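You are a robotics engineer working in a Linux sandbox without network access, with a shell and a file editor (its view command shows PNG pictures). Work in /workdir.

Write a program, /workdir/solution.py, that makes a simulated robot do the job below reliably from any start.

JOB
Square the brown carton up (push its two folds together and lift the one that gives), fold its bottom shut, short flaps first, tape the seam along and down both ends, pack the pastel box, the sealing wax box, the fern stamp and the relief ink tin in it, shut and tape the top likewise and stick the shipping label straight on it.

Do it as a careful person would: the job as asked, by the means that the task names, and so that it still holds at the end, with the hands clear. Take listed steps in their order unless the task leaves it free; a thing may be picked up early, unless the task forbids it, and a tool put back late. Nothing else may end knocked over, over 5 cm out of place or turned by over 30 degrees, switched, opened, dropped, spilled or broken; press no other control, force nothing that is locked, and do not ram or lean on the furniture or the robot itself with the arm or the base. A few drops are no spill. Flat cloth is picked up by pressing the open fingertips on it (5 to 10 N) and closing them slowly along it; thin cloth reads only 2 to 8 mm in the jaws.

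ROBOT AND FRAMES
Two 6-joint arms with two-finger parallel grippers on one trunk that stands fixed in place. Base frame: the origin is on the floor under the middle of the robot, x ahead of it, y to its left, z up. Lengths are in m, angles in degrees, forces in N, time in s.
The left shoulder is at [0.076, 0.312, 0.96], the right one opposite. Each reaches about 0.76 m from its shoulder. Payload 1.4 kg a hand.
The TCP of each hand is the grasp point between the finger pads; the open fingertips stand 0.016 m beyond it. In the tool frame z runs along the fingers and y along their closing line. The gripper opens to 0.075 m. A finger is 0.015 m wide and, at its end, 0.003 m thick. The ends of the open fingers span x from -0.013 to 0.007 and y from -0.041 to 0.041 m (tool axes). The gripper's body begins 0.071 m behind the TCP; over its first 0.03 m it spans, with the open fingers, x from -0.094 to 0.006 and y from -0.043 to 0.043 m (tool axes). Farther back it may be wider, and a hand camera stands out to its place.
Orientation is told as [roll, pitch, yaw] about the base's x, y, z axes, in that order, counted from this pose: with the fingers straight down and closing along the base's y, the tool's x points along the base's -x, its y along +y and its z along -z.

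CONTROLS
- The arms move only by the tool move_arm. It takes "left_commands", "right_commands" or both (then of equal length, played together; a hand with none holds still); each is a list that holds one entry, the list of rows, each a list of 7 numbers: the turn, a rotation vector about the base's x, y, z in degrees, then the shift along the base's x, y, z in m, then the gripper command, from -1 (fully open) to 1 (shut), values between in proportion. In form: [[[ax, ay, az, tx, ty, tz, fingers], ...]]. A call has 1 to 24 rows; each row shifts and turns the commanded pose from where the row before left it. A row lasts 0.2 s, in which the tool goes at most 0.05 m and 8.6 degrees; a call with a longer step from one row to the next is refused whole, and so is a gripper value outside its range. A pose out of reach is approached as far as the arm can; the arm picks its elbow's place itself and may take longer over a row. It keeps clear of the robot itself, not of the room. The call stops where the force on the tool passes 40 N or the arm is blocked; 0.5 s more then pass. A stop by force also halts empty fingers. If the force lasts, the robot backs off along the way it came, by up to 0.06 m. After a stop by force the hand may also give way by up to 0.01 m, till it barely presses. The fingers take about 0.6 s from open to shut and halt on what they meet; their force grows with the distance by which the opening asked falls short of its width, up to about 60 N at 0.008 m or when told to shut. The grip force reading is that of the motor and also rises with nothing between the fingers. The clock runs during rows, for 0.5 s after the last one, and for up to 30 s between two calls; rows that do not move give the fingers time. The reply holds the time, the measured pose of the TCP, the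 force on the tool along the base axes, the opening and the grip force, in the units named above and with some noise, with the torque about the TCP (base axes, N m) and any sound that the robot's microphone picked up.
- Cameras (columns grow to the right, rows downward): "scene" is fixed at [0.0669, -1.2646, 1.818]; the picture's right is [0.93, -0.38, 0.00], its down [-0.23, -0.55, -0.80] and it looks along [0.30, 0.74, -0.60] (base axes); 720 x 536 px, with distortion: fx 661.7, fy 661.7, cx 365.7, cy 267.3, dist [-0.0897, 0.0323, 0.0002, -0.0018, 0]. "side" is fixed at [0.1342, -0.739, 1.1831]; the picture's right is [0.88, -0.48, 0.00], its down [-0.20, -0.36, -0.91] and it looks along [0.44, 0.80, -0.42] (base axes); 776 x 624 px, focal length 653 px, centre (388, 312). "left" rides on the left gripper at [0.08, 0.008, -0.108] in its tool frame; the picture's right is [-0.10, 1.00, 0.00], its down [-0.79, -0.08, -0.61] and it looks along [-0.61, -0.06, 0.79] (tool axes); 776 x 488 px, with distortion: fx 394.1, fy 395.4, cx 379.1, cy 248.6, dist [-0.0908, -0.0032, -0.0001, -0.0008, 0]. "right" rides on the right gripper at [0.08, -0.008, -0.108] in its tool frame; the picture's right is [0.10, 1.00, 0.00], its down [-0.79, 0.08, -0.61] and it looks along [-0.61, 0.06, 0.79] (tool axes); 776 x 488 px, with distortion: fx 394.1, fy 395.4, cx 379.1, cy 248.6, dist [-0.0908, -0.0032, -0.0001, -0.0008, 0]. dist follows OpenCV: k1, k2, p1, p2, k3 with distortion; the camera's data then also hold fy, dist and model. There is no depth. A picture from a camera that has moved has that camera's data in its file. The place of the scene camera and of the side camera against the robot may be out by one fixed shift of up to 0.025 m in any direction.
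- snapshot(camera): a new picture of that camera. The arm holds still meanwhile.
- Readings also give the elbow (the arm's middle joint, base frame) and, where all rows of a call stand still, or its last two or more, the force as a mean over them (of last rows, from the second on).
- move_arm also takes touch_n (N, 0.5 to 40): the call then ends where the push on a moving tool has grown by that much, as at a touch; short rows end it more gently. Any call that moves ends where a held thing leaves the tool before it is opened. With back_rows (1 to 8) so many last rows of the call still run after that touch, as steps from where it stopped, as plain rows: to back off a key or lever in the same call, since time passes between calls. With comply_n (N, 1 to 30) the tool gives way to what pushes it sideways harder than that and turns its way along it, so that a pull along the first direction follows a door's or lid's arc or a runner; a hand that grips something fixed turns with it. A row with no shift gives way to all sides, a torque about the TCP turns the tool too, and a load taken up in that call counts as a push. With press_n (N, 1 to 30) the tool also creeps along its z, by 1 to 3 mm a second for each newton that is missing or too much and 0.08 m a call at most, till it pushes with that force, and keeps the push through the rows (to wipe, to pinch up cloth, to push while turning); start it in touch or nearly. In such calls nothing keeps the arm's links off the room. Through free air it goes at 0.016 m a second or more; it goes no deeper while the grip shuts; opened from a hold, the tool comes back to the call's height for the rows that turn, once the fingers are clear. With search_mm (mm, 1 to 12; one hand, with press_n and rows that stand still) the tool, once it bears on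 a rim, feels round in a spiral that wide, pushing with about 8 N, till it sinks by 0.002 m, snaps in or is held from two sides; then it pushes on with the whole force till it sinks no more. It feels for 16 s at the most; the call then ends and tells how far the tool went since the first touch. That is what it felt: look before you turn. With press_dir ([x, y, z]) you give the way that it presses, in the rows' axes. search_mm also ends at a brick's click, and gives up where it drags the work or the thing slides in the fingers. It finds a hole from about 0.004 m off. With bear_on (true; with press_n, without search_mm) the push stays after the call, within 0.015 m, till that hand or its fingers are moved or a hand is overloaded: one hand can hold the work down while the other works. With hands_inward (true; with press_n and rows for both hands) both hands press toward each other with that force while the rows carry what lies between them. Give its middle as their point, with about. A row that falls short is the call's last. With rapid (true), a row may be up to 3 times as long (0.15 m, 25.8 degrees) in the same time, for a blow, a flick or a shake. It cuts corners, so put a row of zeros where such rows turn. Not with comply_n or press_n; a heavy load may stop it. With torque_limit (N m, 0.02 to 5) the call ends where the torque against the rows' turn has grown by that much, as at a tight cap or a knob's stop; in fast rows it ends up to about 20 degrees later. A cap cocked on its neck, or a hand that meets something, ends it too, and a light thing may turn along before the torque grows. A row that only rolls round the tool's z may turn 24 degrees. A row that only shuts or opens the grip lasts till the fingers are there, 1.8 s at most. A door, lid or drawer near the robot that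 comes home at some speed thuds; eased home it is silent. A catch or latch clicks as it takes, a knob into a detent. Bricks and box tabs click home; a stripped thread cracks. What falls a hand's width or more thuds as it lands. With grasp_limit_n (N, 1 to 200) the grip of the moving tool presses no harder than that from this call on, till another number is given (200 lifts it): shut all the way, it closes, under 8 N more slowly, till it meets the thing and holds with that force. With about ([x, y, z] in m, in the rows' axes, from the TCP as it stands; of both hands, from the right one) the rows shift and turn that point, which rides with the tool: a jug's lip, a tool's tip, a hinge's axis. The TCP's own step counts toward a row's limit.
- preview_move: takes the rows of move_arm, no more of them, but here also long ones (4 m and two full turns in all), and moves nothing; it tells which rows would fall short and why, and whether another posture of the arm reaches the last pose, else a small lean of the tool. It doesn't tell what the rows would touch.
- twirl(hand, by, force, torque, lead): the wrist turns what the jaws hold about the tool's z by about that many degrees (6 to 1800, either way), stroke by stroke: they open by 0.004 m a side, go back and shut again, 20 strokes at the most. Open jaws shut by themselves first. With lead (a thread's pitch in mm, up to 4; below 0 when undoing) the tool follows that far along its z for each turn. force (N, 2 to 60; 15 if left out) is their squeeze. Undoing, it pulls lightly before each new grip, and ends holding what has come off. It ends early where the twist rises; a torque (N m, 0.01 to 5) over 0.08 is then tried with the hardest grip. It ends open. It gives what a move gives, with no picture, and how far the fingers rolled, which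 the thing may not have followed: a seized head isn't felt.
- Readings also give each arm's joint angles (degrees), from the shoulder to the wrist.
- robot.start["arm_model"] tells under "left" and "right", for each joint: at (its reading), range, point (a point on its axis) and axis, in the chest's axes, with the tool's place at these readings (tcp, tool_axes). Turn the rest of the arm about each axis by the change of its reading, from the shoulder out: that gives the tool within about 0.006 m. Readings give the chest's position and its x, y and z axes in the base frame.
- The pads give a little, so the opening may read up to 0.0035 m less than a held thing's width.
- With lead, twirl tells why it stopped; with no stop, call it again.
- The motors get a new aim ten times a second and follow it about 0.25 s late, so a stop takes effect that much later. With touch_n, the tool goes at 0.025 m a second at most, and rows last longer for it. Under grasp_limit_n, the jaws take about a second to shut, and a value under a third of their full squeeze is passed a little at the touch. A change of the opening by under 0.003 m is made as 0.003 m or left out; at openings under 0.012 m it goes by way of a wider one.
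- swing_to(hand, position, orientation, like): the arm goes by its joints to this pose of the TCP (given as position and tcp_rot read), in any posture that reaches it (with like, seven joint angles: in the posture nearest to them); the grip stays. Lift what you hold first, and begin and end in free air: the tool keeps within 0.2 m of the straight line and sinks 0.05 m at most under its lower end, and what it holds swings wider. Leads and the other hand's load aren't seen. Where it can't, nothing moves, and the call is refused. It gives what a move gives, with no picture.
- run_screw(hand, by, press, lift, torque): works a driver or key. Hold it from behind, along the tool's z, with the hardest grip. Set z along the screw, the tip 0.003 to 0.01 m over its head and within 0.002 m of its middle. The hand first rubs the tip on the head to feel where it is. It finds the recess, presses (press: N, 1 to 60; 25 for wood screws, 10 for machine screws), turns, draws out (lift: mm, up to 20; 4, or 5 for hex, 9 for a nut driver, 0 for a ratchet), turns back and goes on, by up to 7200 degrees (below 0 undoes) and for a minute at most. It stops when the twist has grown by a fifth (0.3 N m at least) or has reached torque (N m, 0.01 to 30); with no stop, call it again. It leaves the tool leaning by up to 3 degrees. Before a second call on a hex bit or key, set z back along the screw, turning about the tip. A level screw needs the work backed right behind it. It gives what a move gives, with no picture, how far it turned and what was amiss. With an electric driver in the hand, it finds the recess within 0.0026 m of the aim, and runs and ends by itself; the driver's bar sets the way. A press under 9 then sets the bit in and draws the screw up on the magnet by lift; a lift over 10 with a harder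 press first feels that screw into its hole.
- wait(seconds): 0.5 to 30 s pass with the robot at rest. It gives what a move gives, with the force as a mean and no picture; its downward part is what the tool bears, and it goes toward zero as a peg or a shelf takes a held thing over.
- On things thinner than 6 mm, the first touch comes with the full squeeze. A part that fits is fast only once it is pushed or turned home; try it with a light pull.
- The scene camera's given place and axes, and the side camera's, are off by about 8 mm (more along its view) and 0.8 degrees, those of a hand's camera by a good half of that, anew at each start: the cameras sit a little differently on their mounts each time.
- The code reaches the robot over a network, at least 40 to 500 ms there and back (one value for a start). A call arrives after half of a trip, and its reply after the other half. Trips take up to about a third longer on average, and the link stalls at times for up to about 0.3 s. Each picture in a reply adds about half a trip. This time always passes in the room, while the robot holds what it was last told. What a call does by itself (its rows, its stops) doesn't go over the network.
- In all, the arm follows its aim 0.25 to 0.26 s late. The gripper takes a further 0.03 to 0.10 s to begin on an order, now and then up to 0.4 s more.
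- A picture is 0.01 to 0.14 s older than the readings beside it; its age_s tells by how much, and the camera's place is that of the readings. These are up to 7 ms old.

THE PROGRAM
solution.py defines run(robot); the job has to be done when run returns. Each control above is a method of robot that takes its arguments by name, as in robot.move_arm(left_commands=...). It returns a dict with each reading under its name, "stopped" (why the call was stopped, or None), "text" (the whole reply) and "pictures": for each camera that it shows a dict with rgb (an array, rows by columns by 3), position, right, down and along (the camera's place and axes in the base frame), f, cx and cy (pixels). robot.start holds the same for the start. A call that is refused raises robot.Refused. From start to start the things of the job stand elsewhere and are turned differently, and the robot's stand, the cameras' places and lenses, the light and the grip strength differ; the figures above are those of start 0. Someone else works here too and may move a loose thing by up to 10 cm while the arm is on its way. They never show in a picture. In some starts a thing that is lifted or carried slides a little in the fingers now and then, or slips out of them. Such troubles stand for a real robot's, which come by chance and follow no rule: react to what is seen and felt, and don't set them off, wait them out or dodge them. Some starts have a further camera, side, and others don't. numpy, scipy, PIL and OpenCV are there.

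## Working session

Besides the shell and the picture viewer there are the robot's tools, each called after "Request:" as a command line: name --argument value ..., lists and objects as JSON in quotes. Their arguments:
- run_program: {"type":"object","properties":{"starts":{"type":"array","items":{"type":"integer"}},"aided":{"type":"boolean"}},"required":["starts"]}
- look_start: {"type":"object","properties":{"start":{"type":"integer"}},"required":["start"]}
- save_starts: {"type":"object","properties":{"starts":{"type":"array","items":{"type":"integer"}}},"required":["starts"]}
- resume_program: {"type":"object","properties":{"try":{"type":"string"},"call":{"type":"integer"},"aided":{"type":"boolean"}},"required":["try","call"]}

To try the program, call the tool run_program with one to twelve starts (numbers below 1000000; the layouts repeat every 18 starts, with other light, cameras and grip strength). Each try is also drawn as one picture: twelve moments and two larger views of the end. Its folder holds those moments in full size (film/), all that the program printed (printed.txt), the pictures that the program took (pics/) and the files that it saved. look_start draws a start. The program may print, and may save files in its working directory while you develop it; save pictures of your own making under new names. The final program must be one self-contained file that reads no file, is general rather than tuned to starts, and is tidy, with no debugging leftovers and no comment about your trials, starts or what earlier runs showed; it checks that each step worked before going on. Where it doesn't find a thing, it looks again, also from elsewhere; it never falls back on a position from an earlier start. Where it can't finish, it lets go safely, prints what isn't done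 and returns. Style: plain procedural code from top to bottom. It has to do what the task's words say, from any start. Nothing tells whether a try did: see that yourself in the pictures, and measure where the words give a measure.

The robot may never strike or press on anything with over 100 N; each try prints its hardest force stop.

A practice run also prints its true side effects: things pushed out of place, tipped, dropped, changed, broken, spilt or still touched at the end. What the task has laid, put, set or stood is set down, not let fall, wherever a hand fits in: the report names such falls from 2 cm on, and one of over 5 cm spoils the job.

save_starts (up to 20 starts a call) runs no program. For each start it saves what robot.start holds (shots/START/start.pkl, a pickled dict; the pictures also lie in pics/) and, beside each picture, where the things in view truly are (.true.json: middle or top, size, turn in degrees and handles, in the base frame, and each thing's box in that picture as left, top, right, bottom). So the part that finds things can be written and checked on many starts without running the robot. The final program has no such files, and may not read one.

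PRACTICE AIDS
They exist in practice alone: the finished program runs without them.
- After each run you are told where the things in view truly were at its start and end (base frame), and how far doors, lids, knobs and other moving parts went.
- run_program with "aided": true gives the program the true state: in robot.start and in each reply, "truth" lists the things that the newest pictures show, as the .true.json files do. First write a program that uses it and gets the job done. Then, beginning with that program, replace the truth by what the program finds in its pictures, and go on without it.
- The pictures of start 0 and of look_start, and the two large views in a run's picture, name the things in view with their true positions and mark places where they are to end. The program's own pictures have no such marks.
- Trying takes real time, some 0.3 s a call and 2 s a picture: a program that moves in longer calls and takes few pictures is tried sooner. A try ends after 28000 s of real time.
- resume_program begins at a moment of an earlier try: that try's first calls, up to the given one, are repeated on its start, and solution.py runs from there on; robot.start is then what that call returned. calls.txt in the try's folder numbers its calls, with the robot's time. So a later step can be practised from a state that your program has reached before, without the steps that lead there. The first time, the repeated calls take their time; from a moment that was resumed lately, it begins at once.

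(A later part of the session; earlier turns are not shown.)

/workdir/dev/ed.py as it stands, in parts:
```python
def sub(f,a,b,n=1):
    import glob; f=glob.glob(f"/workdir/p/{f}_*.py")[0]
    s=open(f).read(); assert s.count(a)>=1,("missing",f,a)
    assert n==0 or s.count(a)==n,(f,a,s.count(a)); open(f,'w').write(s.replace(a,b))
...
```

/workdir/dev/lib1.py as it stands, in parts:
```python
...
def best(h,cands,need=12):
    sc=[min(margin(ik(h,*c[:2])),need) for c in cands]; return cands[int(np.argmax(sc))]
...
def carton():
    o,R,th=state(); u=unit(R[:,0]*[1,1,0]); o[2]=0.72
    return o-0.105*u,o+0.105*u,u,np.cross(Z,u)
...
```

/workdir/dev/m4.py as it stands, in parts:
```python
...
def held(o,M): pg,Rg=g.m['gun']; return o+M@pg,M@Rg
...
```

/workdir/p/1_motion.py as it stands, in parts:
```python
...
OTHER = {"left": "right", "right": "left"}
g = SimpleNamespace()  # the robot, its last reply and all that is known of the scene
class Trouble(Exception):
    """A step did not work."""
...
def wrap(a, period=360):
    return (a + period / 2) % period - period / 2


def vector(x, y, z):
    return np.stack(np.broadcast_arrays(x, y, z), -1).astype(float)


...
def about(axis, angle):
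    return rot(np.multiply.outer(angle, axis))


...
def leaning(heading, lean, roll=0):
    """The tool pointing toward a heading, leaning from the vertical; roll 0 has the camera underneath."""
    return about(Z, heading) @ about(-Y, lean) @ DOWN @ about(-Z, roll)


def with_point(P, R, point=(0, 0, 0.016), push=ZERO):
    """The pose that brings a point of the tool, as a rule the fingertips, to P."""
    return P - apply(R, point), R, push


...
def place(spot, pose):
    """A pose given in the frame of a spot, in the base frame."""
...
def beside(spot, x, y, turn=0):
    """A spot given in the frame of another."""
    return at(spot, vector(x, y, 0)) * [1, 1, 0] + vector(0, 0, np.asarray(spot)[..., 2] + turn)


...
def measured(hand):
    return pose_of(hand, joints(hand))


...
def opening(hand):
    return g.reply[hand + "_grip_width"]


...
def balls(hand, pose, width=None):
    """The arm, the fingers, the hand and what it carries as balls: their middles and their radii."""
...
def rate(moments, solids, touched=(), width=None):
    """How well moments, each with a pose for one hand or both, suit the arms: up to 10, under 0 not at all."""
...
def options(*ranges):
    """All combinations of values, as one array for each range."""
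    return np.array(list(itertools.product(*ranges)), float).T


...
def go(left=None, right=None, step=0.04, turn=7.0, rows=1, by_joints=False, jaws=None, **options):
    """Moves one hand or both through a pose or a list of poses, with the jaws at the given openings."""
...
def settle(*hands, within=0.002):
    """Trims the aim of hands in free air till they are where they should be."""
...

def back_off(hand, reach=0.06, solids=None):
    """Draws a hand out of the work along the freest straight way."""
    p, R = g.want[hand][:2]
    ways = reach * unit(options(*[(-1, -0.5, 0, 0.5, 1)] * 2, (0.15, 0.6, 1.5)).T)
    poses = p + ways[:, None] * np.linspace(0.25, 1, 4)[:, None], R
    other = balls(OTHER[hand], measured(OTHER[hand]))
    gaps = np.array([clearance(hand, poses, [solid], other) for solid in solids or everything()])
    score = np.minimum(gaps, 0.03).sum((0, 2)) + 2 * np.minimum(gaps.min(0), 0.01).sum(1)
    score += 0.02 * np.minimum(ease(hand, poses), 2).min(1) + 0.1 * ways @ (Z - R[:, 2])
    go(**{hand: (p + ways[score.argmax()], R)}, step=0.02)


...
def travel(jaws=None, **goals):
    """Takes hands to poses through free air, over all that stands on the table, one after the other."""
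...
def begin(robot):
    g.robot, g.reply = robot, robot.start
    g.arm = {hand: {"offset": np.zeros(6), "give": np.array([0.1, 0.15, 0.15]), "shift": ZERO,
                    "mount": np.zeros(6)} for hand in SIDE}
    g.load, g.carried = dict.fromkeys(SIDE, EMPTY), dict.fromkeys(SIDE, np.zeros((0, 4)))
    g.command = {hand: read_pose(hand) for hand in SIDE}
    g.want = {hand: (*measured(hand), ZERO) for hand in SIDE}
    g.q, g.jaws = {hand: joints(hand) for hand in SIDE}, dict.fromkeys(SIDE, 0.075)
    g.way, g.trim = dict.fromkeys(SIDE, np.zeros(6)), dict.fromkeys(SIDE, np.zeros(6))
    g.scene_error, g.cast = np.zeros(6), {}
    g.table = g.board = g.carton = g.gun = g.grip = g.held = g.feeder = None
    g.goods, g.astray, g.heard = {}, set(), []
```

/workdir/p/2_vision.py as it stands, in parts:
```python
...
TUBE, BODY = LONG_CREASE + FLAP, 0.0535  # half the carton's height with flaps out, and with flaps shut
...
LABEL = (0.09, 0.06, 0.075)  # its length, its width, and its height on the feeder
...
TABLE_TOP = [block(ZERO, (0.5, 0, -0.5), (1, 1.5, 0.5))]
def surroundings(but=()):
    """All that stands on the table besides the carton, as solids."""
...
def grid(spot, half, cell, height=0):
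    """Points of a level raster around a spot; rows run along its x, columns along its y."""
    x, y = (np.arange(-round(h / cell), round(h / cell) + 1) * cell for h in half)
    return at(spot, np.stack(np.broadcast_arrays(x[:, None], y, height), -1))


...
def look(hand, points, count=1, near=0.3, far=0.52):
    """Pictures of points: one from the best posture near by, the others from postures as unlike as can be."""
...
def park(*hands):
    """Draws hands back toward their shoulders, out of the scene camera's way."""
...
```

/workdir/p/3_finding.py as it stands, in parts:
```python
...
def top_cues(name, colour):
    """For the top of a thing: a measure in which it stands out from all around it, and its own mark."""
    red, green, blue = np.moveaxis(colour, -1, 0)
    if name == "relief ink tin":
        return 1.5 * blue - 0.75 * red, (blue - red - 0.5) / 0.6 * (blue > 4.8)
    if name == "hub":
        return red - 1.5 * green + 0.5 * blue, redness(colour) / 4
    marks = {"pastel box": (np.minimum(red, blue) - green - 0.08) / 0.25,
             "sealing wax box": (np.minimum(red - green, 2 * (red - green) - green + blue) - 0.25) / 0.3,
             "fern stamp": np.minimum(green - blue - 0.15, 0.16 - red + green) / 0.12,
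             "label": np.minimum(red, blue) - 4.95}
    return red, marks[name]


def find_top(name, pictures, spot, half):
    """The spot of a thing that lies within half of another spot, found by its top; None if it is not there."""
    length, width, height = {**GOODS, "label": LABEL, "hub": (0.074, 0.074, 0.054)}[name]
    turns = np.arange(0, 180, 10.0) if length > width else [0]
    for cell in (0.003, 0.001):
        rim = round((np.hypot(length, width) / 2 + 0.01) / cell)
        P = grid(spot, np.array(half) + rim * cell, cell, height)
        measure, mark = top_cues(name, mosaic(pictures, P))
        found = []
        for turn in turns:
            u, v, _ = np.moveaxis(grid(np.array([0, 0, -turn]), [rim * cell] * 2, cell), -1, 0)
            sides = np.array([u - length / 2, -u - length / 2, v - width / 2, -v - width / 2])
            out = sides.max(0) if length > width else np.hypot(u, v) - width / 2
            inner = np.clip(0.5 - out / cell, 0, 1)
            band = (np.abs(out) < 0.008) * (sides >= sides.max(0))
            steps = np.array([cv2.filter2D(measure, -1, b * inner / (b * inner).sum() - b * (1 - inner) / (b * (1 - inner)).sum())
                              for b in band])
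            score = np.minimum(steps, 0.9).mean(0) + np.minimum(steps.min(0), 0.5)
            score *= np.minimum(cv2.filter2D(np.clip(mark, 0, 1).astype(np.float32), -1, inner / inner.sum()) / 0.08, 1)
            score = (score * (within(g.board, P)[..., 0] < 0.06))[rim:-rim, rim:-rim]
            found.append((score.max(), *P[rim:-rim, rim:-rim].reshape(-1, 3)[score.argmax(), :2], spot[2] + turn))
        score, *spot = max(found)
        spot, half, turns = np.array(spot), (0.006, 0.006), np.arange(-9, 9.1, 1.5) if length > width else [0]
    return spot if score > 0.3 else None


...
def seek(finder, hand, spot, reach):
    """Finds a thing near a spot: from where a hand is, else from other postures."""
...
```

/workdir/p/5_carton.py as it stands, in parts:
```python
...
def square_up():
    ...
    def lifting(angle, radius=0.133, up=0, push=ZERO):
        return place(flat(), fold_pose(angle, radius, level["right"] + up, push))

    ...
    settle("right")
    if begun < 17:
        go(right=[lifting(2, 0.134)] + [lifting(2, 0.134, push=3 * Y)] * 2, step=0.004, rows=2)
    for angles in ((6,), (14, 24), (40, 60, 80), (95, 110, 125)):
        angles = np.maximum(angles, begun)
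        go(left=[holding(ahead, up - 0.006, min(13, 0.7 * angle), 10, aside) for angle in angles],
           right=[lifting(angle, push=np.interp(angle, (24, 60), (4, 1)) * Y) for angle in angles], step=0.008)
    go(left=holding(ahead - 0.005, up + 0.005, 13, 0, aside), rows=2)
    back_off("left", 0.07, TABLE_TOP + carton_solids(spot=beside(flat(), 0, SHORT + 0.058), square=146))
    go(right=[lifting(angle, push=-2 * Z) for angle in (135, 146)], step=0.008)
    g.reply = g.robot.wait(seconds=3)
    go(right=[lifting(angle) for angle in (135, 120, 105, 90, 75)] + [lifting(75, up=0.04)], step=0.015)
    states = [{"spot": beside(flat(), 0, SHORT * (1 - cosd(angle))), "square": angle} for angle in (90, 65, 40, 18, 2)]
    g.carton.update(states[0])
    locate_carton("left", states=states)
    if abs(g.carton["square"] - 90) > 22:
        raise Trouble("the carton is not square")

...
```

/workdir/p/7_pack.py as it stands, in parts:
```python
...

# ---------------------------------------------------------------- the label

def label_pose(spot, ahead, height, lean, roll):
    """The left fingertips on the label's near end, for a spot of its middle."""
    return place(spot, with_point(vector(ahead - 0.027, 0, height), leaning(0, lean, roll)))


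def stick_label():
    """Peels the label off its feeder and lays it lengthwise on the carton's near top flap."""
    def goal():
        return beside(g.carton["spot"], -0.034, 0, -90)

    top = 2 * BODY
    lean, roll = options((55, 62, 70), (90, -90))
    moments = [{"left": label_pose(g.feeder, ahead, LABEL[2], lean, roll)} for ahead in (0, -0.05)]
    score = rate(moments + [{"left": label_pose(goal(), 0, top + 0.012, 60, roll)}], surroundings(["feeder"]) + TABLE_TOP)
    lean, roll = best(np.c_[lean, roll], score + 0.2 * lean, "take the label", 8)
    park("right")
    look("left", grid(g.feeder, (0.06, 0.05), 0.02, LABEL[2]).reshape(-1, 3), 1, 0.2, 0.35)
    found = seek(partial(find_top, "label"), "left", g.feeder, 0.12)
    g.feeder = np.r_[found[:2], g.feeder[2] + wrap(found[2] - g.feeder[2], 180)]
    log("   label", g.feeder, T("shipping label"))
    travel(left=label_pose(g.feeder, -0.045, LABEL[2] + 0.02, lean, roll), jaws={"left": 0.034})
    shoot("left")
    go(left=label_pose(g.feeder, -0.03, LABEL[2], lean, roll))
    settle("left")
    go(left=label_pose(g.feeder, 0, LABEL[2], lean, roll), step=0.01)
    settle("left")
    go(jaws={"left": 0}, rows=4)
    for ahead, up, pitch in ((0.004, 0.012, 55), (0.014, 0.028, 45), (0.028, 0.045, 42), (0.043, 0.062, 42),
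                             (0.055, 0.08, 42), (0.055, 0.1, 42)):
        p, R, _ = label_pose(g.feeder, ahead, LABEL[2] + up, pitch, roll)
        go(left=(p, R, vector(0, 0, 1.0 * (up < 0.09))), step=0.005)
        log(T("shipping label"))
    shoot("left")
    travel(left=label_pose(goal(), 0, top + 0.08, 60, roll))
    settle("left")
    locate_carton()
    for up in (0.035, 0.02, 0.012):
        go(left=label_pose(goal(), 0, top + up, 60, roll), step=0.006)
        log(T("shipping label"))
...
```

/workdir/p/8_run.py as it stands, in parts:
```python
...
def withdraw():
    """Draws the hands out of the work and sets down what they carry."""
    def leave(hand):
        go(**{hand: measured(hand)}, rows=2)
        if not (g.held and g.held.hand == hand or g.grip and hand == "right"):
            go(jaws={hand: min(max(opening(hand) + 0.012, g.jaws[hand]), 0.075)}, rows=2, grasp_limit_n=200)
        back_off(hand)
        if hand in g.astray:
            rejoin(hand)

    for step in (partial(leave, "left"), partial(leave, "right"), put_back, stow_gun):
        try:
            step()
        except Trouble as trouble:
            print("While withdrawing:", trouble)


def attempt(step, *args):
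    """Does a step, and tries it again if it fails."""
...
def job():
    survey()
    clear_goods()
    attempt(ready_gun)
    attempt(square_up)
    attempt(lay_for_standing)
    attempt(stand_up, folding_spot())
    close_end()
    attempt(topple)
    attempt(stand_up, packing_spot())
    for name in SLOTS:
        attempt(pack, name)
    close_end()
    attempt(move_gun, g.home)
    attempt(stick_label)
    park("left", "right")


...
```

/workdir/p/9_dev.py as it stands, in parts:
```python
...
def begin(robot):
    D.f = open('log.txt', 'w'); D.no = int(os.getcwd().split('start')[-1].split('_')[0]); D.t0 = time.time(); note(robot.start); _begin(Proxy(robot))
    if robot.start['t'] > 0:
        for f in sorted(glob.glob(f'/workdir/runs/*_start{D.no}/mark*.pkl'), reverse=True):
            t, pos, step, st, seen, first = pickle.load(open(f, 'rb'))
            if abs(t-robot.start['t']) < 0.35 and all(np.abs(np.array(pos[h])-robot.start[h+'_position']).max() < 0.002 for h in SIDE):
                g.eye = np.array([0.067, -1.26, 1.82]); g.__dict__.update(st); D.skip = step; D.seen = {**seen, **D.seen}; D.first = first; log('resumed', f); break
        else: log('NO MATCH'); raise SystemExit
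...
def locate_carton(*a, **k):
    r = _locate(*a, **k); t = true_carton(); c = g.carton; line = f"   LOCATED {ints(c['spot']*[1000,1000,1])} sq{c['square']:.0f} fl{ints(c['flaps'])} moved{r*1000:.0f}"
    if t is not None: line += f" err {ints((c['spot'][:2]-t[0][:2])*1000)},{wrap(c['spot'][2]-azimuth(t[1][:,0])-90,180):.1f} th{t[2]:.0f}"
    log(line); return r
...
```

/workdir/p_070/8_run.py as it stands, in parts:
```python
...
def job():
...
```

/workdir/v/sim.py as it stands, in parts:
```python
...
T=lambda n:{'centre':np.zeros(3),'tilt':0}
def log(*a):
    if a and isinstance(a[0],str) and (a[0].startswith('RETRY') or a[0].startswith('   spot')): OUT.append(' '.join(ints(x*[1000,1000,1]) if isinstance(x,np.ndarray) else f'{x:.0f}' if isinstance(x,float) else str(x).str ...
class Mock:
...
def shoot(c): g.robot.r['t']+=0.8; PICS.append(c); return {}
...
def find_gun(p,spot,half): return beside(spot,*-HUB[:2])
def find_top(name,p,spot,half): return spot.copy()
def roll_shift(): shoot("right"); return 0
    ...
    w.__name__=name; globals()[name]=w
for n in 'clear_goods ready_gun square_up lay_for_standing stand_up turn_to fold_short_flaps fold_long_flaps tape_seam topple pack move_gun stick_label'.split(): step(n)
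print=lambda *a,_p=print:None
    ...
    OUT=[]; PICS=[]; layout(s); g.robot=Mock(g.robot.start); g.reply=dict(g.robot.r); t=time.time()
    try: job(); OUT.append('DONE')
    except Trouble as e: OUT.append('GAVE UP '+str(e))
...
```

```bash
cd /workdir; for r in 061 062 063 064; do echo == $r; cat runs/${r}_start0/log.txt | cut -c1-200 | head -60; done
```

```text
== 061
resumed /workdir/runs/060_start0/hist.pkl 822.7 822.7
gun 65.0 [ 0.486 -0.512  0.749]
t830.0 R 494,-482,811 e-5,3,-4/1 F0,0,1 w59.8
t831.2 R 503,-485,816 e4,0,1/1 F0,0,1 w59.8
t832.4 R 498,-485,815 e-1,0,0/0 F0,0,1 w59.8
t834.4 R 499,-486,744 e0,-1,-1/0 F0,0,0 w59.8
t836.8 R 498,-485,743 e-1,0,-2/1 F0,0,-1 w21.8
t841.0 R 529,-435,747 e3,-2,2/1 F1,0,-1 w21.8
t842.6 R 522,-434,739 e-3,-1,-6/1 F0,0,1 w21.8
t844.6 R 523,-434,739 e-3,-1,-6/1 F0,0,1 w59.8
t846.4 R 525,-432,819 e0,1,-6/1 F-1,0,2 w59.8
      travel right 4 (0, 0)
t849.2 R 300,-418,980 e0,3,0/0 F-1,0,1 w59.8
(41.0, 70, -90)
      travel left 3 (0, 6)
t854.1 L 616,168,821 e-1,1,0/0 F0,0,0 w34.1
t855.4 L 633,170,802 e0,0,1/0 F0,0,0 w34.1
t857.8 L 662,178,802 e1,1,2/0 F0,0,0 w34.1
t859.0 L 662,176,800 e0,-1,-1/0 F0,0,0 w34.1
t861.2 L 665,175,808 e3,-1,8/3 F0,0,-1 w4.6
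dict_values([[0.704, 0.185, 0.798], -78.0, 1, [0.795, 0.801]])
t865.4 L 584,166,813 e1,7,-28/3 F-10,-2,7 w4.8
dict_values([[0.622, 0.176, 0.8], -79.0, 1, [0.795, 0.805]])
t867.5 L 548,161,838 e-16,6,-63/9 F-6,-1,12 w4.6
      travel left 16 (0, 0)
t870.6 L 413,-102,890 e-3,1,-4/1 F1,-1,-1 w0.2
t871.8 L 417,-102,894 e1,0,1/0 F1,-1,-1 w0.2
dict_values([[0.444, -0.113, 0.858], -125.0, 37, [0.83, 0.887]])
t875.4 L 417,-102,869 e1,0,1/0 F0,0,0 w0.2
dict_values([[0.449, -0.115, 0.844], -125.0, 22, [0.825, 0.862]])
t877.0 L 416,-102,852 e0,1,-1/0 F1,-1,0 w0.2
dict_values([[0.449, -0.116, 0.835], -125.0, 6, [0.825, 0.846]])
t878.5 L 418,-104,851 e2,-2,8/2 F0,0,0 w0.2
dict_values([[0.451, -0.119, 0.834], -125.0, 5, [0.825, 0.844]])
t879.7 L 419,-106,850 e3,-3,13/2 F1,0,-1 w0.2
dict_values([[0.452, -0.12, 0.834], -125.0, 5, [0.825, 0.843]])
t883.3 L 419,-108,852 e3,-6,15/3 F0,0,-1 w8.4
dict_values([[0.451, -0.121, 0.833], -125.0, 4, [0.825, 0.841]])
t885.8 L 390,-81,853 e4,-5,16/3 F0,0,-1 w8.4
dict_values([[0.441, -0.111, 0.826], -125.0, 0, [0.825, 0.826]])
t888.6 L 376,-69,885 e-1,1,2/0 F1,-1,-1 w8.4
dict_values([[0.441, -0.111, 0.826], -125.0, 0, [0.825, 0.826]])
== 062
resumed /workdir/runs/061_start0/hist.pkl 849.2 849.2
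      travel right 112 (0, 0)
t852.5 R 200,-600,977 e0,0,-3/1 F0,0,1 w59.8
(41.0, 70, -90)
      travel left 3 (0, 6)
t857.5 L 617,167,821 e-1,0,1/0 F0,0,0 w34.1
t858.8 L 632,170,801 e0,0,0/0 F0,0,0 w34.1
t861.1 L 662,177,802 e1,1,1/1 F0,0,0 w34.1
t863.4 L 666,177,808 e4,1,8/2 F0,0,-1 w4.4
dict_values([[0.704, 0.185, 0.8], -78.0, 1, [0.795, 0.804]])
t865.7 L 666,178,811 e0,1,-2/1 F0,0,-1 w4.4
dict_values([[0.704, 0.185, 0.8], -78.0, 1, [0.795, 0.805]])
t867.5 L 668,178,812 e-10,-2,-16/2 F4,1,0 w4.6
dict_values([[0.704, 0.186, 0.801], -78.0, 1, [0.795, 0.806]])
t869.5 L 672,185,814 e-20,3,-32/6 F7,0,2 w5.1
dict_values([[0.708, 0.192, 0.801], -82.0, 1, [0.795, 0.808]])
t871.6 L 687,190,831 e-19,4,-31/6 F8,0,1 w4.2
dict_values([[0.723, 0.196, 0.815], -83.0, 9, [0.803, 0.827]])
t873.6 L 699,192,845 e-17,4,-35/6 F5,0,3 w3.5
dict_values([[0.735, 0.198, 0.823], -83.0, 16, [0.807, 0.839]])
t875.4 L 700,192,848 e-16,4,-53/7 F3,0,3 w3.5
dict_values([[0.735, 0.198, 0.824], -83.0, 17, [0.807, 0.84]])
t877.7 L 605,158,929 e2,-5,18/3 F0,1,-1 w0.2
      travel left 16 (0, 0)
t881.0 L 416,-102,892 e0,0,-2/0 F0,0,0 w0.2
t882.2 L 416,-102,893 e-1,1,-1/1 F-1,0,1 w0.2
dict_values([[0.44, -0.116, 0.854], -136.0, 40, [0.825, 0.883]])
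t885.7 L 415,-104,871 e-1,-1,1/0 F1,-1,0 w0.2
dict_values([[0.445, -0.122, 0.843], -136.0, 22, [0.825, 0.862]])
t887.4 L 414,-103,854 e-2,0,0/0 F1,-1,0 w0.2
dict_values([[0.446, -0.122, 0.835], -136.0, 4, [0.825, 0.846]])
t888.8 L 416,-104,852 e0,-2,6/1 F1,-1,-1 w0.2
dict_values([[0.448, -0.124, 0.834], -136.0, 2, [0.825, 0.844]])
t890.6 L 417,-105,854 e0,-2,8/1 F1,-1,-1 w10.1
dict_values([[0.446, -0.122, 0.833], -136.0, 11, [0.825, 0.842]])
t892.6 L 397,-87,855 e4,-4,8/1 F-2,1,1 w10.1
dict_values([[0.445, -0.121, 0.826], -136.0, 2, [0.825, 0.827]])
        c 471,-103,772 psi=50 
t894.1 L 393,-82,904 e0,1,0/0 F0,0,0 w10.1
dict_values([[0.445, -0.121, 0.826], -136.0, 2, [0.825, 0.827]])
      travel left 39 (0, 6)
   WARN ('left', array([47., 70., 13., 77., 91.,  7.]))
FAIL reach
== 063
resumed /workdir/runs/062_start0/hist.pkl 863.4 863.4
t865.0 L 665,176,811 e3,0,-4/2 F-3,0,1 w4.4
dict_values([[0.704, 0.185, 0.8], -78.0, 1, [0.795, 0.805]]) dict_values([[0.741, 0.193, 0.757], -78.0, 0, [0.72, 0.795]]) [ 8. -1. -7.]
t866.6 L 665,176,813 e3,-1,-18/3 F-7,0,4 w4.6
dict_values([[0.703, 0.186, 0.801], -79.0, 1, [0.795, 0.806]]) dict_values([[0.74, 0.193, 0.757], -79.0, 0, [0.72, 0.795]]) [11. -1. -9.]
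t868.2 L 661,176,814 e-1,0,-31/4 F-8,0,6 w4.6
dict_values([[0.699, 0.186, 0.801], -79.0, 1, [0.795, 0.807]]) dict_values([[0.736, 0.194, 0.757], -79.0, 0, [0.72, 0.795]]) [ 12.  -2. -10.]
t870.6 L 657,177,815 e-5,1,-45/6 F-9,0,7 w4.8
dict_values([[0.695, 0.187, 0.801], -79.0, 1, [0.795, 0.807]]) dict_values([[0.731, 0.194, 0.757], -79.0, 0, [0.72, 0.795]]) [ 11.  -2. -12.]
t872.2 L 654,178,816 e-8,1,-59/8 F-9,0,9 w5.1
dict_values([[0.69, 0.187, 0.802], -79.0, 1, [0.795, 0.809]]) dict_values([[0.727, 0.194, 0.757], -79.0, 0, [0.72, 0.795]]) [ 11.  -1. -12.]
t873.9 L 649,178,818 e-13,2,-72/10 F-9,0,11 w5.1
dict_values([[0.685, 0.188, 0.802], -79.0, 1, [0.795, 0.809]]) dict_values([[0.722, 0.194, 0.757], -79.0, 0, [0.72, 0.795]]) [ 10.  -2. -14.]
t876.3 L 645,179,822 e-17,2,-83/12 F-8,0,13 w5.1
dict_values([[0.681, 0.188, 0.803], -80.0, 1, [0.796, 0.81]]) dict_values([[0.717, 0.194, 0.759], -80.0, 1, [0.72, 0.798]]) [  8.  -1. -16.]
t877.9 L 644,179,830 e-18,3,-90/12 F-8,0,13 w4.8
dict_values([[0.679, 0.188, 0.809], -80.0, 4, [0.8, 0.818]]) dict_values([[0.712, 0.195, 0.763], -80.0, 5, [0.72, 0.806]]) [  6.   1. -16.]
t880.5 L 641,180,843 e-20,4,-98/14 F-8,-1,14 w4.4
dict_values([[0.677, 0.189, 0.817], -81.0, 11, [0.804, 0.831]]) dict_values([[0.705, 0.195, 0.769], -80.0, 11, [0.72, 0.819]]) [  5.  -0. -16.]
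   TEXT ['stopped in row 4 (left hand): the arm was blocked (hand on something outside); the commanded pose is now the measured one']
t882.8 L 632,182,841 e-29,6,-119/17 F-1,0,0 w4.4
FAIL stopped in row 4 (left hand): the arm was blocked (hand on something outside); the commanded pose is now the measured one
== 064
resumed /workdir/runs/062_start0/hist.pkl 863.4 863.4
t866.0 L 676,178,826 e7,0,13/3 F0,0,-1
dict_values([[0.71, 0.187, 0.81], -78.0, 10, [0.795, 0.825]]) dict_values([[0.741, 0.193, 0.757], -78.0, 0, [0.72, 0.795]])
   WARN ('left', array([ 19.,  69.,  41.,  34., 109., -65.]))
t868.6 L 686,178,848 e9,0,20/3 F1,0,0 w0.2
dict_values([[0.716, 0.185, 0.821], -79.0, 34, [0.795, 0.847]]) dict_values([[0.741, 0.193, 0.757], -78.0, 0, [0.72, 0.795]])
   WARN ('left', array([ 19.,  73.,  26.,  42., 110., -66.]))
FAIL reach
```

```bash
cd /workdir; tail -42 runs/064_start0/solution.py | cut -c1-260; echo; tail -30 runs/062_start0/solution.py | cut -c1-260
```

```text
def pack(name,x):
    L,W,H=GOODS[name]; tin='tin' in name; off=0 if tin else L/2-0.017
    lean,tilt,w=pick('left',name,0 if tin else 20,off,H-0.012); c,a,f,th=upright(); k=azimuth(f); P=c+x*a-(0.029 if tin else 0.035)*f; P[2]=0
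    def at(z,lean): return P+z*Z,rv(f*x*130)@leaning(k,lean,0)
    def easy(z): return next((at(z,l) for l in range(0,40,2) if margin(ik('left',*at(z,l)))>6))
    log('  margins',[round(margin(ik('left',*at(u,0)))) for u in (0.95,0.9,0.85,0.8,0.78)])
    travel(left=easy(0.955)); settle('left',tol=0.003); angles()
    go(left=[easy(z) for z in (0.92,0.88,0.84,0.80)],step=0.02); angles(); go(left=easy(0.788 if tin else 0.781),step=0.008); angles(); log(T(name)['centre'],T(name)['tilt'])
    letgo('left',w); log(T(name)['centre'],T(name)['tilt'])
    go(left=[easy(z) for z in (0.84,0.88,0.92)],step=0.03); angles()
def label():
    t=T('shipping label'); P=np.array(t['centre']); az=t['yaw']+90; d=rv(Z*az)@X; c,a,f,th=upright(); k=azimuth(-a); E=P-0.027*d
    spot=c+0.0535*Z-0.036*f+0.027*a
    def at(Q,az,lean,roll): R=leaning(az,lean,roll); return tip(Q,R),R
    C=[(min(20,*[margin(ik('left',*p)) for p in (at(E,az,l,r),at(E-0.07*d,az,l,r),at(spot,k,62,r))])+l*0.3,l,r) for l in (55,62,70) for r in (90,-90)]
    _,lean,r=max(C); log(max(C))
    travel(left=at(E-0.045*d+0.02*Z,az,lean,r),grip={'left':0.1}); go(left=at(E-0.03*d,az,lean,r)); settle('left',tol=0.002); snap('left')
    go(left=at(E,az,lean,r),step=0.01); settle('left',tol=0.002); go(grip={'left':1},n=4); snap('left'); log(T('shipping label'))
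    for fw,up in ((0.004,0.012),(0.016,0.028),(0.03,0.045),(0.045,0.062),(0.055,0.08),(0.055,0.10)):
        go(left=at(E+fw*d+up*Z,az,lean,r),step=0.005); log(T('shipping label'))
    snap('left')
    go(left=at(E-0.06*d+0.11*Z,az,lean,r)); travel(left=at(spot+0.06*Z,k,58,r)); settle('left',tol=0.002); snap('left','side'); log(T('shipping label'))
    for up in (0.035,0.02,0.012):
        go(left=at(spot+up*Z,k,58,r),step=0.006); log(T('shipping label'))
    go(grip={'left':0.75},n=4); log(T('shipping label'))
    go(left=at(spot+0.012*Z+0.03*a,k,58,r),step=0.006); log(T('shipping label')); angles()
    go(left=at(spot+0.07*Z+0.03*a,k,58,r)); log(T('shipping label'))
    L=lambda x,F,up=0:press(c,a,x,-0.036,k,15,-F*Z,up)
    travel(left=L(-0.035,0,0.03),grip={'left':0.1}); go(left=L(-0.035,3),n=4); go(left=L(0.035,3),step=0.008); go(left=L(0.035,0,0.04)); angles(); log(T('shipping label')); snap('left','side')
def gunback():
    o,M=gunlying(); grasp(o,M,65,1,0.09); M1=rv(Z*7); o1=np.array([0.496,-0.437,0.749])-0.06*M1[:,0]
    go(right=[held(o+0.02*Z,M),held(o1+0.02*Z,M1),held(o1,M1)],step=0.015,turn=5); release()
def main():
    p,R=g.want['left'][:2]; d=rv(Z*12)@X; E=p+0.016*R[:,2]
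    def at(Q,lean,F): R=leaning(12,lean,-90); return tip(Q,R),R,F
    def here(): p,R=meas('left'); return p+0.016*R[:,2]
    go(left=at(E+0.005*Z+0.002*d,38,1*Z),turn=4); log(T('shipping label'),T('label feeder')); snap('left')
    for k,(fw,up) in enumerate(((0.5,2),(1,3),(1.5,4),(2,5),(2,6),(3,7),(3,8),(3,9),(3,9))):
        go(left=at(here()+0.002*Z,38,fw*d+up*Z),step=0.005,n=3); log(T('shipping label'),T('label feeder'))
        if k in (2,5): snap('left')
        if T('shipping label')['foot_top_z'][0]>0.81: break
    snap('left')

    def easy(z): return next((at(z,l) for l in range(0,40,2) if margin(ik('left',*at(z,l)))>6))
    log('  margins',[round(margin(ik('left',*at(u,0)))) for u in (0.95,0.9,0.85,0.8,0.78)])
    travel(left=easy(0.955)); settle('left',tol=0.003); angles()
    go(left=[easy(z) for z in (0.92,0.88,0.84,0.80)],step=0.02); angles(); go(left=easy(0.788 if tin else 0.781),step=0.008); angles(); log(T(name)['centre'],T(name)['tilt'])
    letgo('left',w); log(T(name)['centre'],T(name)['tilt'])
    go(left=[easy(z) for z in (0.84,0.88,0.92)],step=0.03); angles()
def label():
    t=T('shipping label'); P=np.array(t['centre']); az=t['yaw']+90; d=rv(Z*az)@X; c,a,f,th=upright(); k=azimuth(-a); E=P-0.027*d
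    spot=c+0.0535*Z-0.036*f+0.027*a
    def at(Q,az,lean,roll): R=leaning(az,lean,roll); return tip(Q,R),R
    C=[(min(20,*[margin(ik('left',*p)) for p in (at(E,az,l,r),at(E-0.07*d,az,l,r),at(spot,k,62,r))])+l*0.3,l,r) for l in (55,62,70) for r in (90,-90)]
    _,lean,r=max(C); log(max(C))
    travel(left=at(E-0.045*d+0.02*Z,az,lean,r),grip={'left':0.1}); go(left=at(E-0.03*d,az,lean,r)); settle('left',tol=0.002); snap('left')
    go(left=at(E,az,lean,r),step=0.01); settle('left',tol=0.002); go(grip={'left':1},n=4); snap('left'); log(T('shipping label'))
    for fw,up in ((0.004,0.012),(0.016,0.028),(0.03,0.045),(0.045,0.062),(0.055,0.08),(0.055,0.10)):
        go(left=at(E+fw*d+up*Z,az,lean,r),step=0.005); log(T('shipping label'))
    snap('left')
    go(left=at(E-0.06*d+0.11*Z,az,lean,r)); travel(left=at(spot+0.06*Z,k,58,r)); settle('left',tol=0.002); snap('left','side'); log(T('shipping label'))
    for up in (0.035,0.02,0.012):
        go(left=at(spot+up*Z,k,58,r),step=0.006); log(T('shipping label'))
    go(grip={'left':0.75},n=4); log(T('shipping label'))
    go(left=at(spot+0.012*Z+0.03*a,k,58,r),step=0.006); log(T('shipping label')); angles()
    go(left=at(spot+0.07*Z+0.03*a,k,58,r)); log(T('shipping label'))
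    L=lambda x,F,up=0:press(c,a,x,-0.036,k,15,-F*Z,up)
    travel(left=L(-0.035,0,0.03),grip={'left':0.1}); go(left=L(-0.035,3),n=4); go(left=L(0.035,3),step=0.008); go(left=L(0.035,0,0.04)); angles(); log(T('shipping label')); snap('left','side')
def gunback():
    o,M=gunlying(); grasp(o,M,65,1,0.09); M1=rv(Z*7); o1=np.array([0.496,-0.437,0.749])-0.06*M1[:,0]
    go(right=[held(o+0.02*Z,M),held(o1+0.02*Z,M1),held(o1,M1)],step=0.015,turn=5); release()
def main():
    travel(right=(np.array([0.20,-0.60,0.98]),rpy([0,-10,-60]))); label()
```

```bash
cd /workdir; ls runs/064_start0/pics | tail; ls runs/062_start0/pics | tail; python3 - <<'E'
from PIL import Image
import glob
fs=sorted(glob.glob('/workdir/runs/062_start0/pics/*left.png'))[-4:]+sorted(glob.glob('/workdir/runs/064_start0/pics/*left.png'))[-2:]
print(fs)
W=Image.new('RGB',(776*2,488*3))
for i,f in enumerate(fs): W.paste(Image.open(f),(776*(i%2),488*(i//2)))
W.resize((1164,1098)).save('/workdir/view/t.jpg',quality=88)
E
```

```text
453_left.json
453_left.png
455_scene.json
455_scene.png
449_left.json
449_left.png
457_left.json
457_left.png
461_left.json
461_left.png
462_side.json
462_side.png
469_scene.json
469_scene.png
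['/workdir/runs/062_start0/pics/446_left.png', '/workdir/runs/062_start0/pics/449_left.png', '/workdir/runs/062_start0/pics/457_left.png', '/workdir/runs/062_start0/pics/461_left.png', '/workdir/runs/064_start0/pics/453_left.png']
```

View /workdir/view/t.jpg

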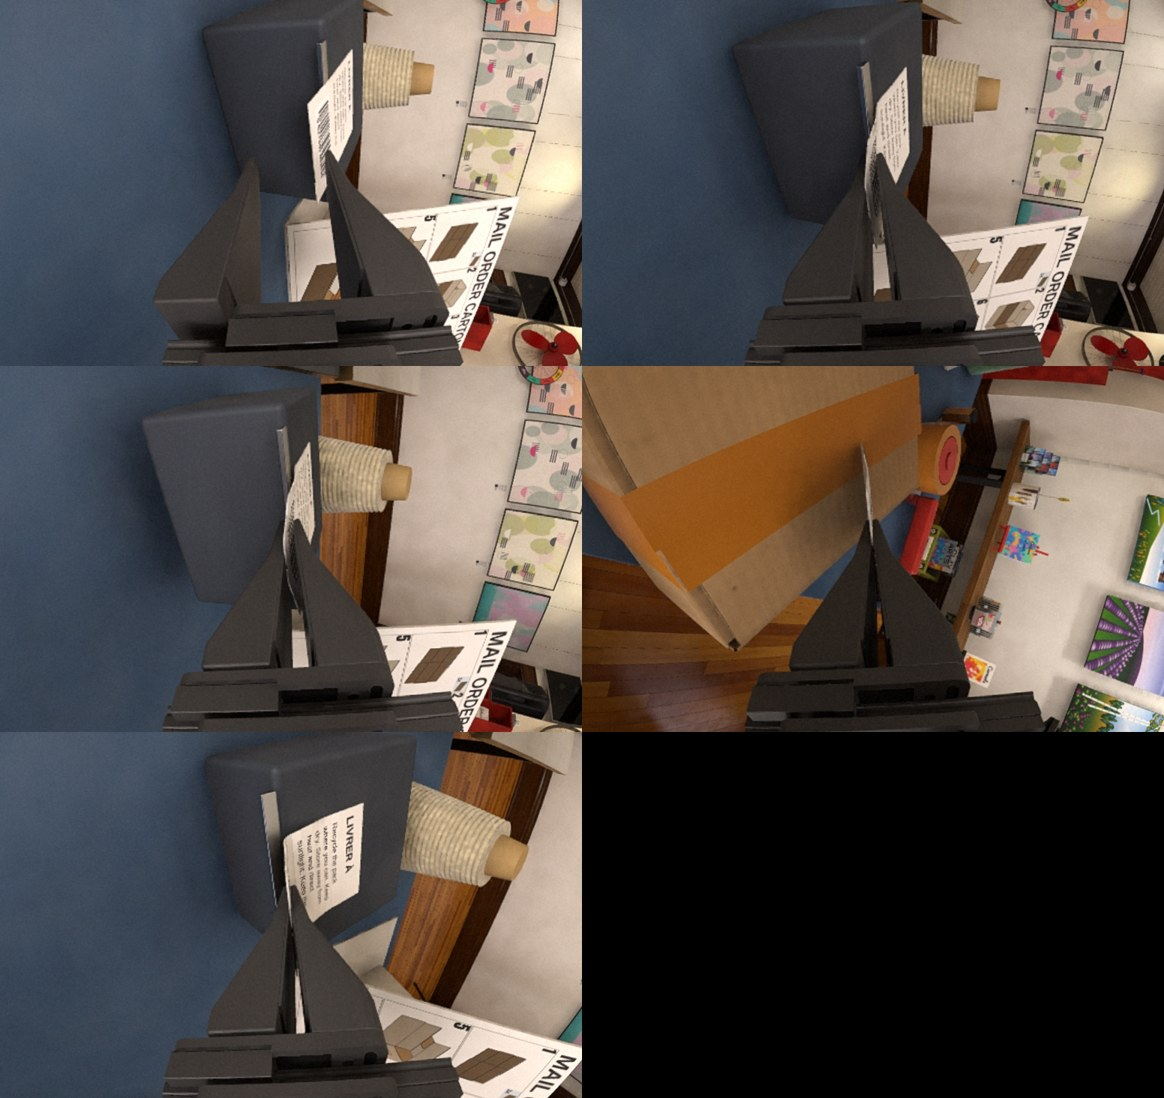

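```bash
cd /workdir; ls -t view | head -40; ls view | grep -i -E "board|sheet|instr|post"; python3 - <<'E'
from PIL import Image
im=Image.open('/workdir/start0/pics/000_side.png'); print(im.size)
im.save('/workdir/view/t.png')
E
```

```text
t.jpg
t5.jpg
t4.jpg
t3.jpg
t2.jpg
b.jpg
a.jpg
mos.jpg
tips.jpg
cal.jpg
b.png
fric.npy
layouts.jpg
a3.png
a2.png
a1.png
c.jpg
a.png
(776, 624)
```

View /workdir/view/t.png

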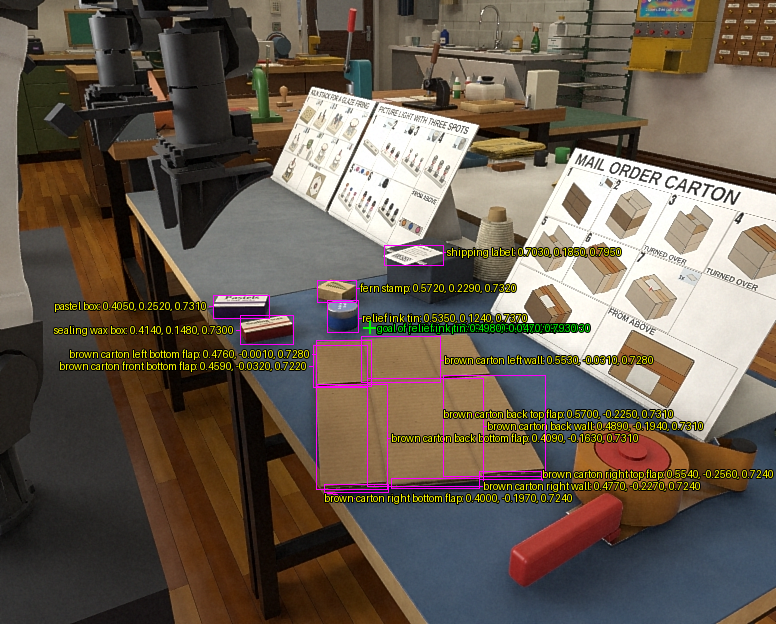

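```bash
cd /workdir; cat dev/ed.py; cp -r p p_073; python3 - <<'E'
exec(open('/workdir/dev/ed.py').read())
s=open('/workdir/p/7_pack.py').read()
i=s.index('# ---------------------------------------------------------------- the label')
s=s[:i]+'''# ---------------------------------------------------------------- the label

TOP = 2 * BODY


def label_pose(heading, roll, spot, ahead, height, pitch, push=0):
    """The left fingertips on the near end of the label, for a spot of its middle, tipped down by a pitch."""
    R = about(Y, pitch) @ leaning(heading, 90, roll)
    return place(spot, with_point(vector(ahead - 0.027, 0, height), R, push=push * Z))


def label_spot():
    return beside(g.carton["spot"], -0.033, 0, -90)


def take_label():
    """Pinches the label's free end and peels it off the feeder by tipping the wrist."""
    def pose(ahead, up, pitch, push=0):
        return label_pose(*style, g.feeder, ahead, LABEL[2] + up, pitch, push)

    def choose():
        styles = options(range(-30, 31, 10), (90, -90))
        stations = [(g.feeder, ahead, LABEL[2] + up, pitch) for ahead, up, pitch in (
            (-0.045, 0.02, 20), (0, 0, 20), (0.002, 0.008, 52), (-0.004, 0.03, 48))]
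        moments = [{"left": label_pose(*styles, *station)} for station in stations + [(label_spot(), 0, TOP + 0.012, 30)]]
        score = rate(moments, surroundings(["feeder"]) + TABLE_TOP, width=0.034)
        log("   label score", score)
        return best(styles.T, np.minimum(score, 3) - 0.1 * np.abs(styles[0]), "take the label", -9)

    park("right")
    look("left", grid(g.feeder, (0.06, 0.05), 0.02, LABEL[2]).reshape(-1, 3), 1, 0.2, 0.35)
    found = seek(partial(find_top, "label"), "left", g.feeder, 0.12)
    g.feeder = np.r_[found[:2], g.feeder[2] + wrap(found[2] - g.feeder[2], 180)]
    log("   label", g.feeder, T("shipping label"))
    style = choose()
    travel(left=pose(-0.045, 0.02, 20), jaws={"left": 0.034})
    go(left=pose(-0.03, 0, 20))
    settle("left")
    go(left=pose(0, 0, 20), step=0.01)
    settle("left")
    go(jaws={"left": 0}, rows=4, grasp_limit_n=200)
    for station in ((0.002, 0.008, 52, 1), (0.002, 0.012, 56, 2), (0.004, 0.016, 60, 3)):
        go(left=pose(*station), turn=4, rows=3)
        log(T("shipping label"), T("label feeder"))
        if opening("left") < 0.0015:
            break
    else:
        raise Trouble("the label does not come off")
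    g.label = style
    go(left=[pose(-0.004, 0.03, 48), pose(-0.025, 0.055, 38), pose(-0.06, 0.07, 28)], step=0.01)
    log(T("shipping label"), T("label feeder"))


def label_turn():
    """How far the label is turned in the left fingers, as the right camera sees it; None if it is not there."""
    (p, R), (flat, frame, _) = measured("left"), label_pose(*g.label, g.feeder, 0, LABEL[2], -5)
    picture = shoot("right")
    picture["pose"] = flat + frame @ R.T @ (picture["pose"][0] - p), frame @ R.T @ picture["pose"][1]
    found = find_top("label", [picture], g.feeder, (0.02, 0.02))
    log("   label turn", found, g.feeder)
    return None if found is None else wrap(found[2] - g.feeder[2], 180)


def lay_label(spot, height):
    """Lays the label down, far end first, and draws the lower finger out from under it."""
    pose, g.label = partial(label_pose, *g.label, spot), None
    go(left=pose(0, height + 0.05, 30), step=0.02)
    settle("left")
    for up in (0.035, 0.02, 0.012):
        go(left=pose(0, height + up, 30), step=0.006)
        log(T("shipping label"))
    go(jaws={"left": 0.01}, rows=4)
    go(left=pose(-0.03, height + 0.012, 30), step=0.006)
    go(left=pose(-0.03, height + 0.07, 30))
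    log(T("shipping label"), spot)


def return_label():
    if g.label is not None:
        travel(left=label_pose(*g.label, g.feeder, -0.03, LABEL[2] + 0.07, 30))
        lay_label(g.feeder, LABEL[2])


def stick_label():
    """Takes the label and lays it lengthwise on the carton's near top flap."""
    take_label()
    travel(left=label_pose(*g.label, label_spot(), 0, TOP + 0.08, 30))
    look("right", grid(label_spot(), (0.09, 0.05), 0.02, TOP + 0.03).reshape(-1, 3), 1, 0.25, 0.4)
    locate_carton()
    go(left=label_pose(*g.label, label_spot(), 0, TOP + 0.06, 30), step=0.02)
    g.label = g.label - (label_turn() or 0, 0)
    lay_label(label_spot(), TOP)


def rub_label():
    """Rubs the label down with the fingertips, and sees that it lies straight."""
    def pose(x, y, heading, lean, up=0, push=0):
        return place(spot, with_point(vector(x, y, TOP + up), leaning(heading, lean), (0.007, 0, 0.016), -push * Z))

    spot = seek(partial(find_top, "label", base=TOP - LABEL[2]), "right", label_spot(), 0.1)
    askew = wrap(spot[2] - label_spot()[2], 180)
    spot[2] = label_spot()[2] + askew
    log("   stuck", spot, askew, T("shipping label"))
    park("right")
    styles = options(range(-30, 91, 10), range(15, 51, 5))
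    score = rate([{"left": pose(x, 0, *styles, up)} for x in (-0.04, 0.04) for up in (0, 0.03)], surroundings())
    style = best(styles.T, np.minimum(score, 6) - 0.05 * styles[1] - 0.01 * np.abs(styles[0]) + 5, "rub the label down")
    travel(left=pose(0.035, 0, *style, 0.03), jaws={"left": 0})
    for y in (0, 0.02, -0.02):
        go(left=[pose(0.035, y, *style, 0.012), pose(0.035, y, *style)], step=0.012)
        go(left=[pose(x, y, *style, 0, 5) for x in (0.035, -0.037)], step=0.008, rows=3)
        go(left=[pose(-0.037, y, *style, up) for up in (0, 0.02)], rows=2)
        log(T("shipping label"))
    back_off("left")
    if abs(askew) > 8:
        print(f"The label lies askew by {abs(askew):.0f} degrees.")
'''
open('/workdir/p/7_pack.py','w').write(s)
sub(3,'def find_top(name, pictures, spot, half):','def find_top(name, pictures, spot, half, base=0):')
sub(3,'np.array(half) + rim * cell, cell, height)','np.array(half) + rim * cell, cell, base + height)')
sub(3,'''    marks = {"pastel box"''','''    if name == "label":
        return np.minimum(red, blue), np.minimum(red, blue) - 4.95
    marks = {"pastel box"''')
sub(3,''' / 0.12,
             "label": np.minimum(red, blue) - 4.95}''',''' / 0.12}''')
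sub(1,'g.held = g.feeder = None','g.held = g.feeder = g.label = None')
sub(1,'def back_off(hand, reach=0.06, solids=None):','def back_off(hand, reach=0.06, solids=None, other=None):')
sub(1,'other = balls(OTHER[hand], measured(OTHER[hand]))\n    gaps','other = balls(OTHER[hand], other or measured(OTHER[hand]))\n    gaps')
sub(5,'square=146))\n    go(right=','square=146), lifting(146))\n    go(right=')
sub(8,'''        if not (g.held and g.held.hand == hand or g.grip and hand == "right"):''','''        if not (g.held and g.held.hand == hand or {"left": g.label, "right": g.grip}[hand] is not None):''')
sub(8,'put_back, stow_gun):','put_back, stow_gun, return_label):')
sub(8,'    attempt(stick_label)\n','    attempt(stick_label)\n    attempt(rub_label)\n')
sub(9,"move_gun stick_label'","move_gun stick_label rub_label'")
sub(9,"g.eye = np.array([0.067, -1.26, 1.82]); ","")
E
sed -i "s/move_gun stick_label'/move_gun stick_label rub_label'/; s/def find_top(name,p,spot,half): return spot.copy()/def find_top(name,p,spot,half,base=0): return spot.copy()\ndef label_turn(): shoot('right'); return 0/" v/sim.py
sed -i "s/if a and isinstance(a\[0\],str) and (a\[0\].startswith('RETRY')/if a and isinstance(a[0],str) and a[0].startswith('   label score'): OUT.append('label '+ints(a[1]))\n    if a and isinstance(a[0],str) and (a[0].startswith('RETRY')/" v/sim.py
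(timeout 550 python3 v/sim.py 2 5 > /tmp/s1.txt 2>&1 &  timeout 550 python3 v/sim.py 7 4 > /tmp/s2.txt 2>&1; wait); cat /tmp/s1.txt /tmp/s2.txt
```

```text
def sub(f,a,b,n=1):
    import glob; f=glob.glob(f"/workdir/p/{f}_*.py")[0]
    s=open(f).read(); assert s.count(a)>=1,("missing",f,a)
    assert n==0 or s.count(a)==n,(f,a,s.count(a)); open(f,'w').write(s.replace(a,b))
def put(f,name,text):
    """replace top-level function name"""
    import glob,re; f=glob.glob(f"/workdir/p/{f}_*.py")[0]; s=open(f).read()
    m=re.search(r"^def "+name+r"\(.*?(?=^\S|\Z)",s[:],re.S|re.M); assert m,name
    i=m.start(); m2=re.search(r"^\S",s[i+4:].split("\n",1)[1],re.M); j=len(s) if not m2 else i+4+len(s[i+4:].split("\n",1)[0])+1+m2.start()
    open(f,'w').write(s[:i]+(text.strip("\n")+"\n"+("\n\n" if j<len(s) else "") if text else "")+s[j:])
--- 2 t=1139 calls=435 pics=130 cpu=132
  fold_short_flaps[57s] arms4@fold_short_flaps:366
  fold_long_flaps[43s] arms12@swing_flaps:355
  topple[52s] easel-1@transfer:244
  fold_short_flaps[59s] arms3@fold_short_flaps:366
  fold_long_flaps[38s] arms13@swing_flaps:355
  label 10,10,10,10,10,8,10,-2,7,-23,0,-23,-23,-23
  DONE
--- 5 t=1105 calls=427 pics=134 cpu=83
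  ready_gun[20s] thingsr-14@move_gun:71
  square_up[81s] arms5@square_up:169 lackl-15@locate_carton:202
  fold_short_flaps[55s] arms4@fold_short_flaps:366
  fold_long_flaps[39s] arms13@swing_flaps:355
  topple[54s] trunkl-11@transfer:233
  fold_short_flaps[57s] arms3@fold_short_flaps:366
  fold_long_flaps[38s] arms14@swing_flaps:355
  move_gun[25s] thingsr-28@lay_gun:57
  label 8,4,6,7,6,10,10,10,8,10,2,10,-7,10
  DONE
--- 7 t=1076 calls=415 pics=129 cpu=90
  fold_short_flaps[57s] arms4@fold_short_flaps:366
  fold_long_flaps[40s] arms13@swing_flaps:355
  topple[54s] trunkl-11@transfer:233 easel0@transfer:244
  fold_short_flaps[59s] arms3@fold_short_flaps:366
  fold_long_flaps[38s] arms14@swing_flaps:355
  label 5,10,3,10,0,10,-5,6,-11,-23,-19,-23,-40,-23
  DONE
--- 4 t=1253 calls=503 pics=135 cpu=94
  square_up[81s] trunkr-6@square_up:166 lackl-28@locate_carton:202
  fold_short_flaps[56s] arms4@fold_short_flaps:366
  fold_long_flaps[39s] arms13@swing_flaps:355
  topple[56s] trunkl-11@transfer:233
  fold_short_flaps[56s] arms3@fold_short_flaps:366
  fold_long_flaps[39s] arms13@swing_flaps:355
  RETRY tape_seam a pose is out of reach
  RETRY tape_seam a pose is out of reach
  RETRY tape_seam a pose is out of reach
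  GAVE UP a pose is out of reach
```

```bash
cd /workdir; python3 - <<'E'
s=open('v/sim.py').read()
s=s.replace("""    if a and isinstance(a[0],str) and a[0].startswith('   label score')""","""    if a and isinstance(a[0],str) and a[0]=='RETRY': OUT.append(' '.join(f'{f.name}:{f.lineno}' for f in traceback.extract_tb(a[2].__traceback__)[1:]))
    if a and isinstance(a[0],str) and a[0].startswith('   label score')""")
s=s.replace("""    try: job(); OUT""","""    try: (eval(os.environ['PRE']) if 'PRE' in os.environ else job()); OUT""")
open('v/sim.py','w').write(s)
E
V=1 timeout 550 python3 v/sim.py 4 2>&1 | cut -c1-200
```

```text
--- 4 t=1253 calls=503 pics=135 cpu=90
  clear_goods[79s] 
  move_gun [ 0.275 -0.541 12.105] [ 0.355 -0.693 45.   ] reach -8.113975655126254
  ready_gun[20s] 
  spot square the carton up 420,-280,-10 4
  square_up[81s] trunkr-6@square_up:166 lackl-28@locate_carton:202
  spot lay the carton down 410,-160,-35 5
  lay_for_standing[32s] 
  spot stand the carton 410,-60,0 5
  stand_up[39s] 
  spot stand the carton 410,-60,0 5
  turn_to[0s] 
  fold_short_flaps[56s] arms4@fold_short_flaps:366
  spot tape the carton 450,-100,50 5
  turn_to[30s] 
  fold_long_flaps[39s] arms13@swing_flaps:355
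  tape_seam[143s] 
  spot lay the carton down 430,-100,-30 5
  topple[56s] trunkl-11@transfer:233
  spot pack the carton 410,0,0 5
  stand_up[31s] 
  pack[29s] 
  pack[28s] 
  pack[27s] 
  pack[30s] 
  spot stand the carton 440,-60,0 5
  turn_to[24s] 
  fold_short_flaps[56s] arms3@fold_short_flaps:366
  spot tape the carton 440,-220,35 4
  turn_to[28s] 
  fold_long_flaps[39s] arms13@swing_flaps:355
  tape_seam[112s] 
  w:58 tape_seam:236 run_tape:21 run_tape:223 act:75 go:358
  RETRY tape_seam a pose is out of reach
  tape_seam[107s] 
  w:58 tape_seam:236 run_tape:21 run_tape:223 act:75 go:358
  RETRY tape_seam a pose is out of reach
  tape_seam[107s] 
  w:58 tape_seam:236 run_tape:21 run_tape:223 act:75 go:358
  RETRY tape_seam a pose is out of reach
  GAVE UP a pose is out of reach
```

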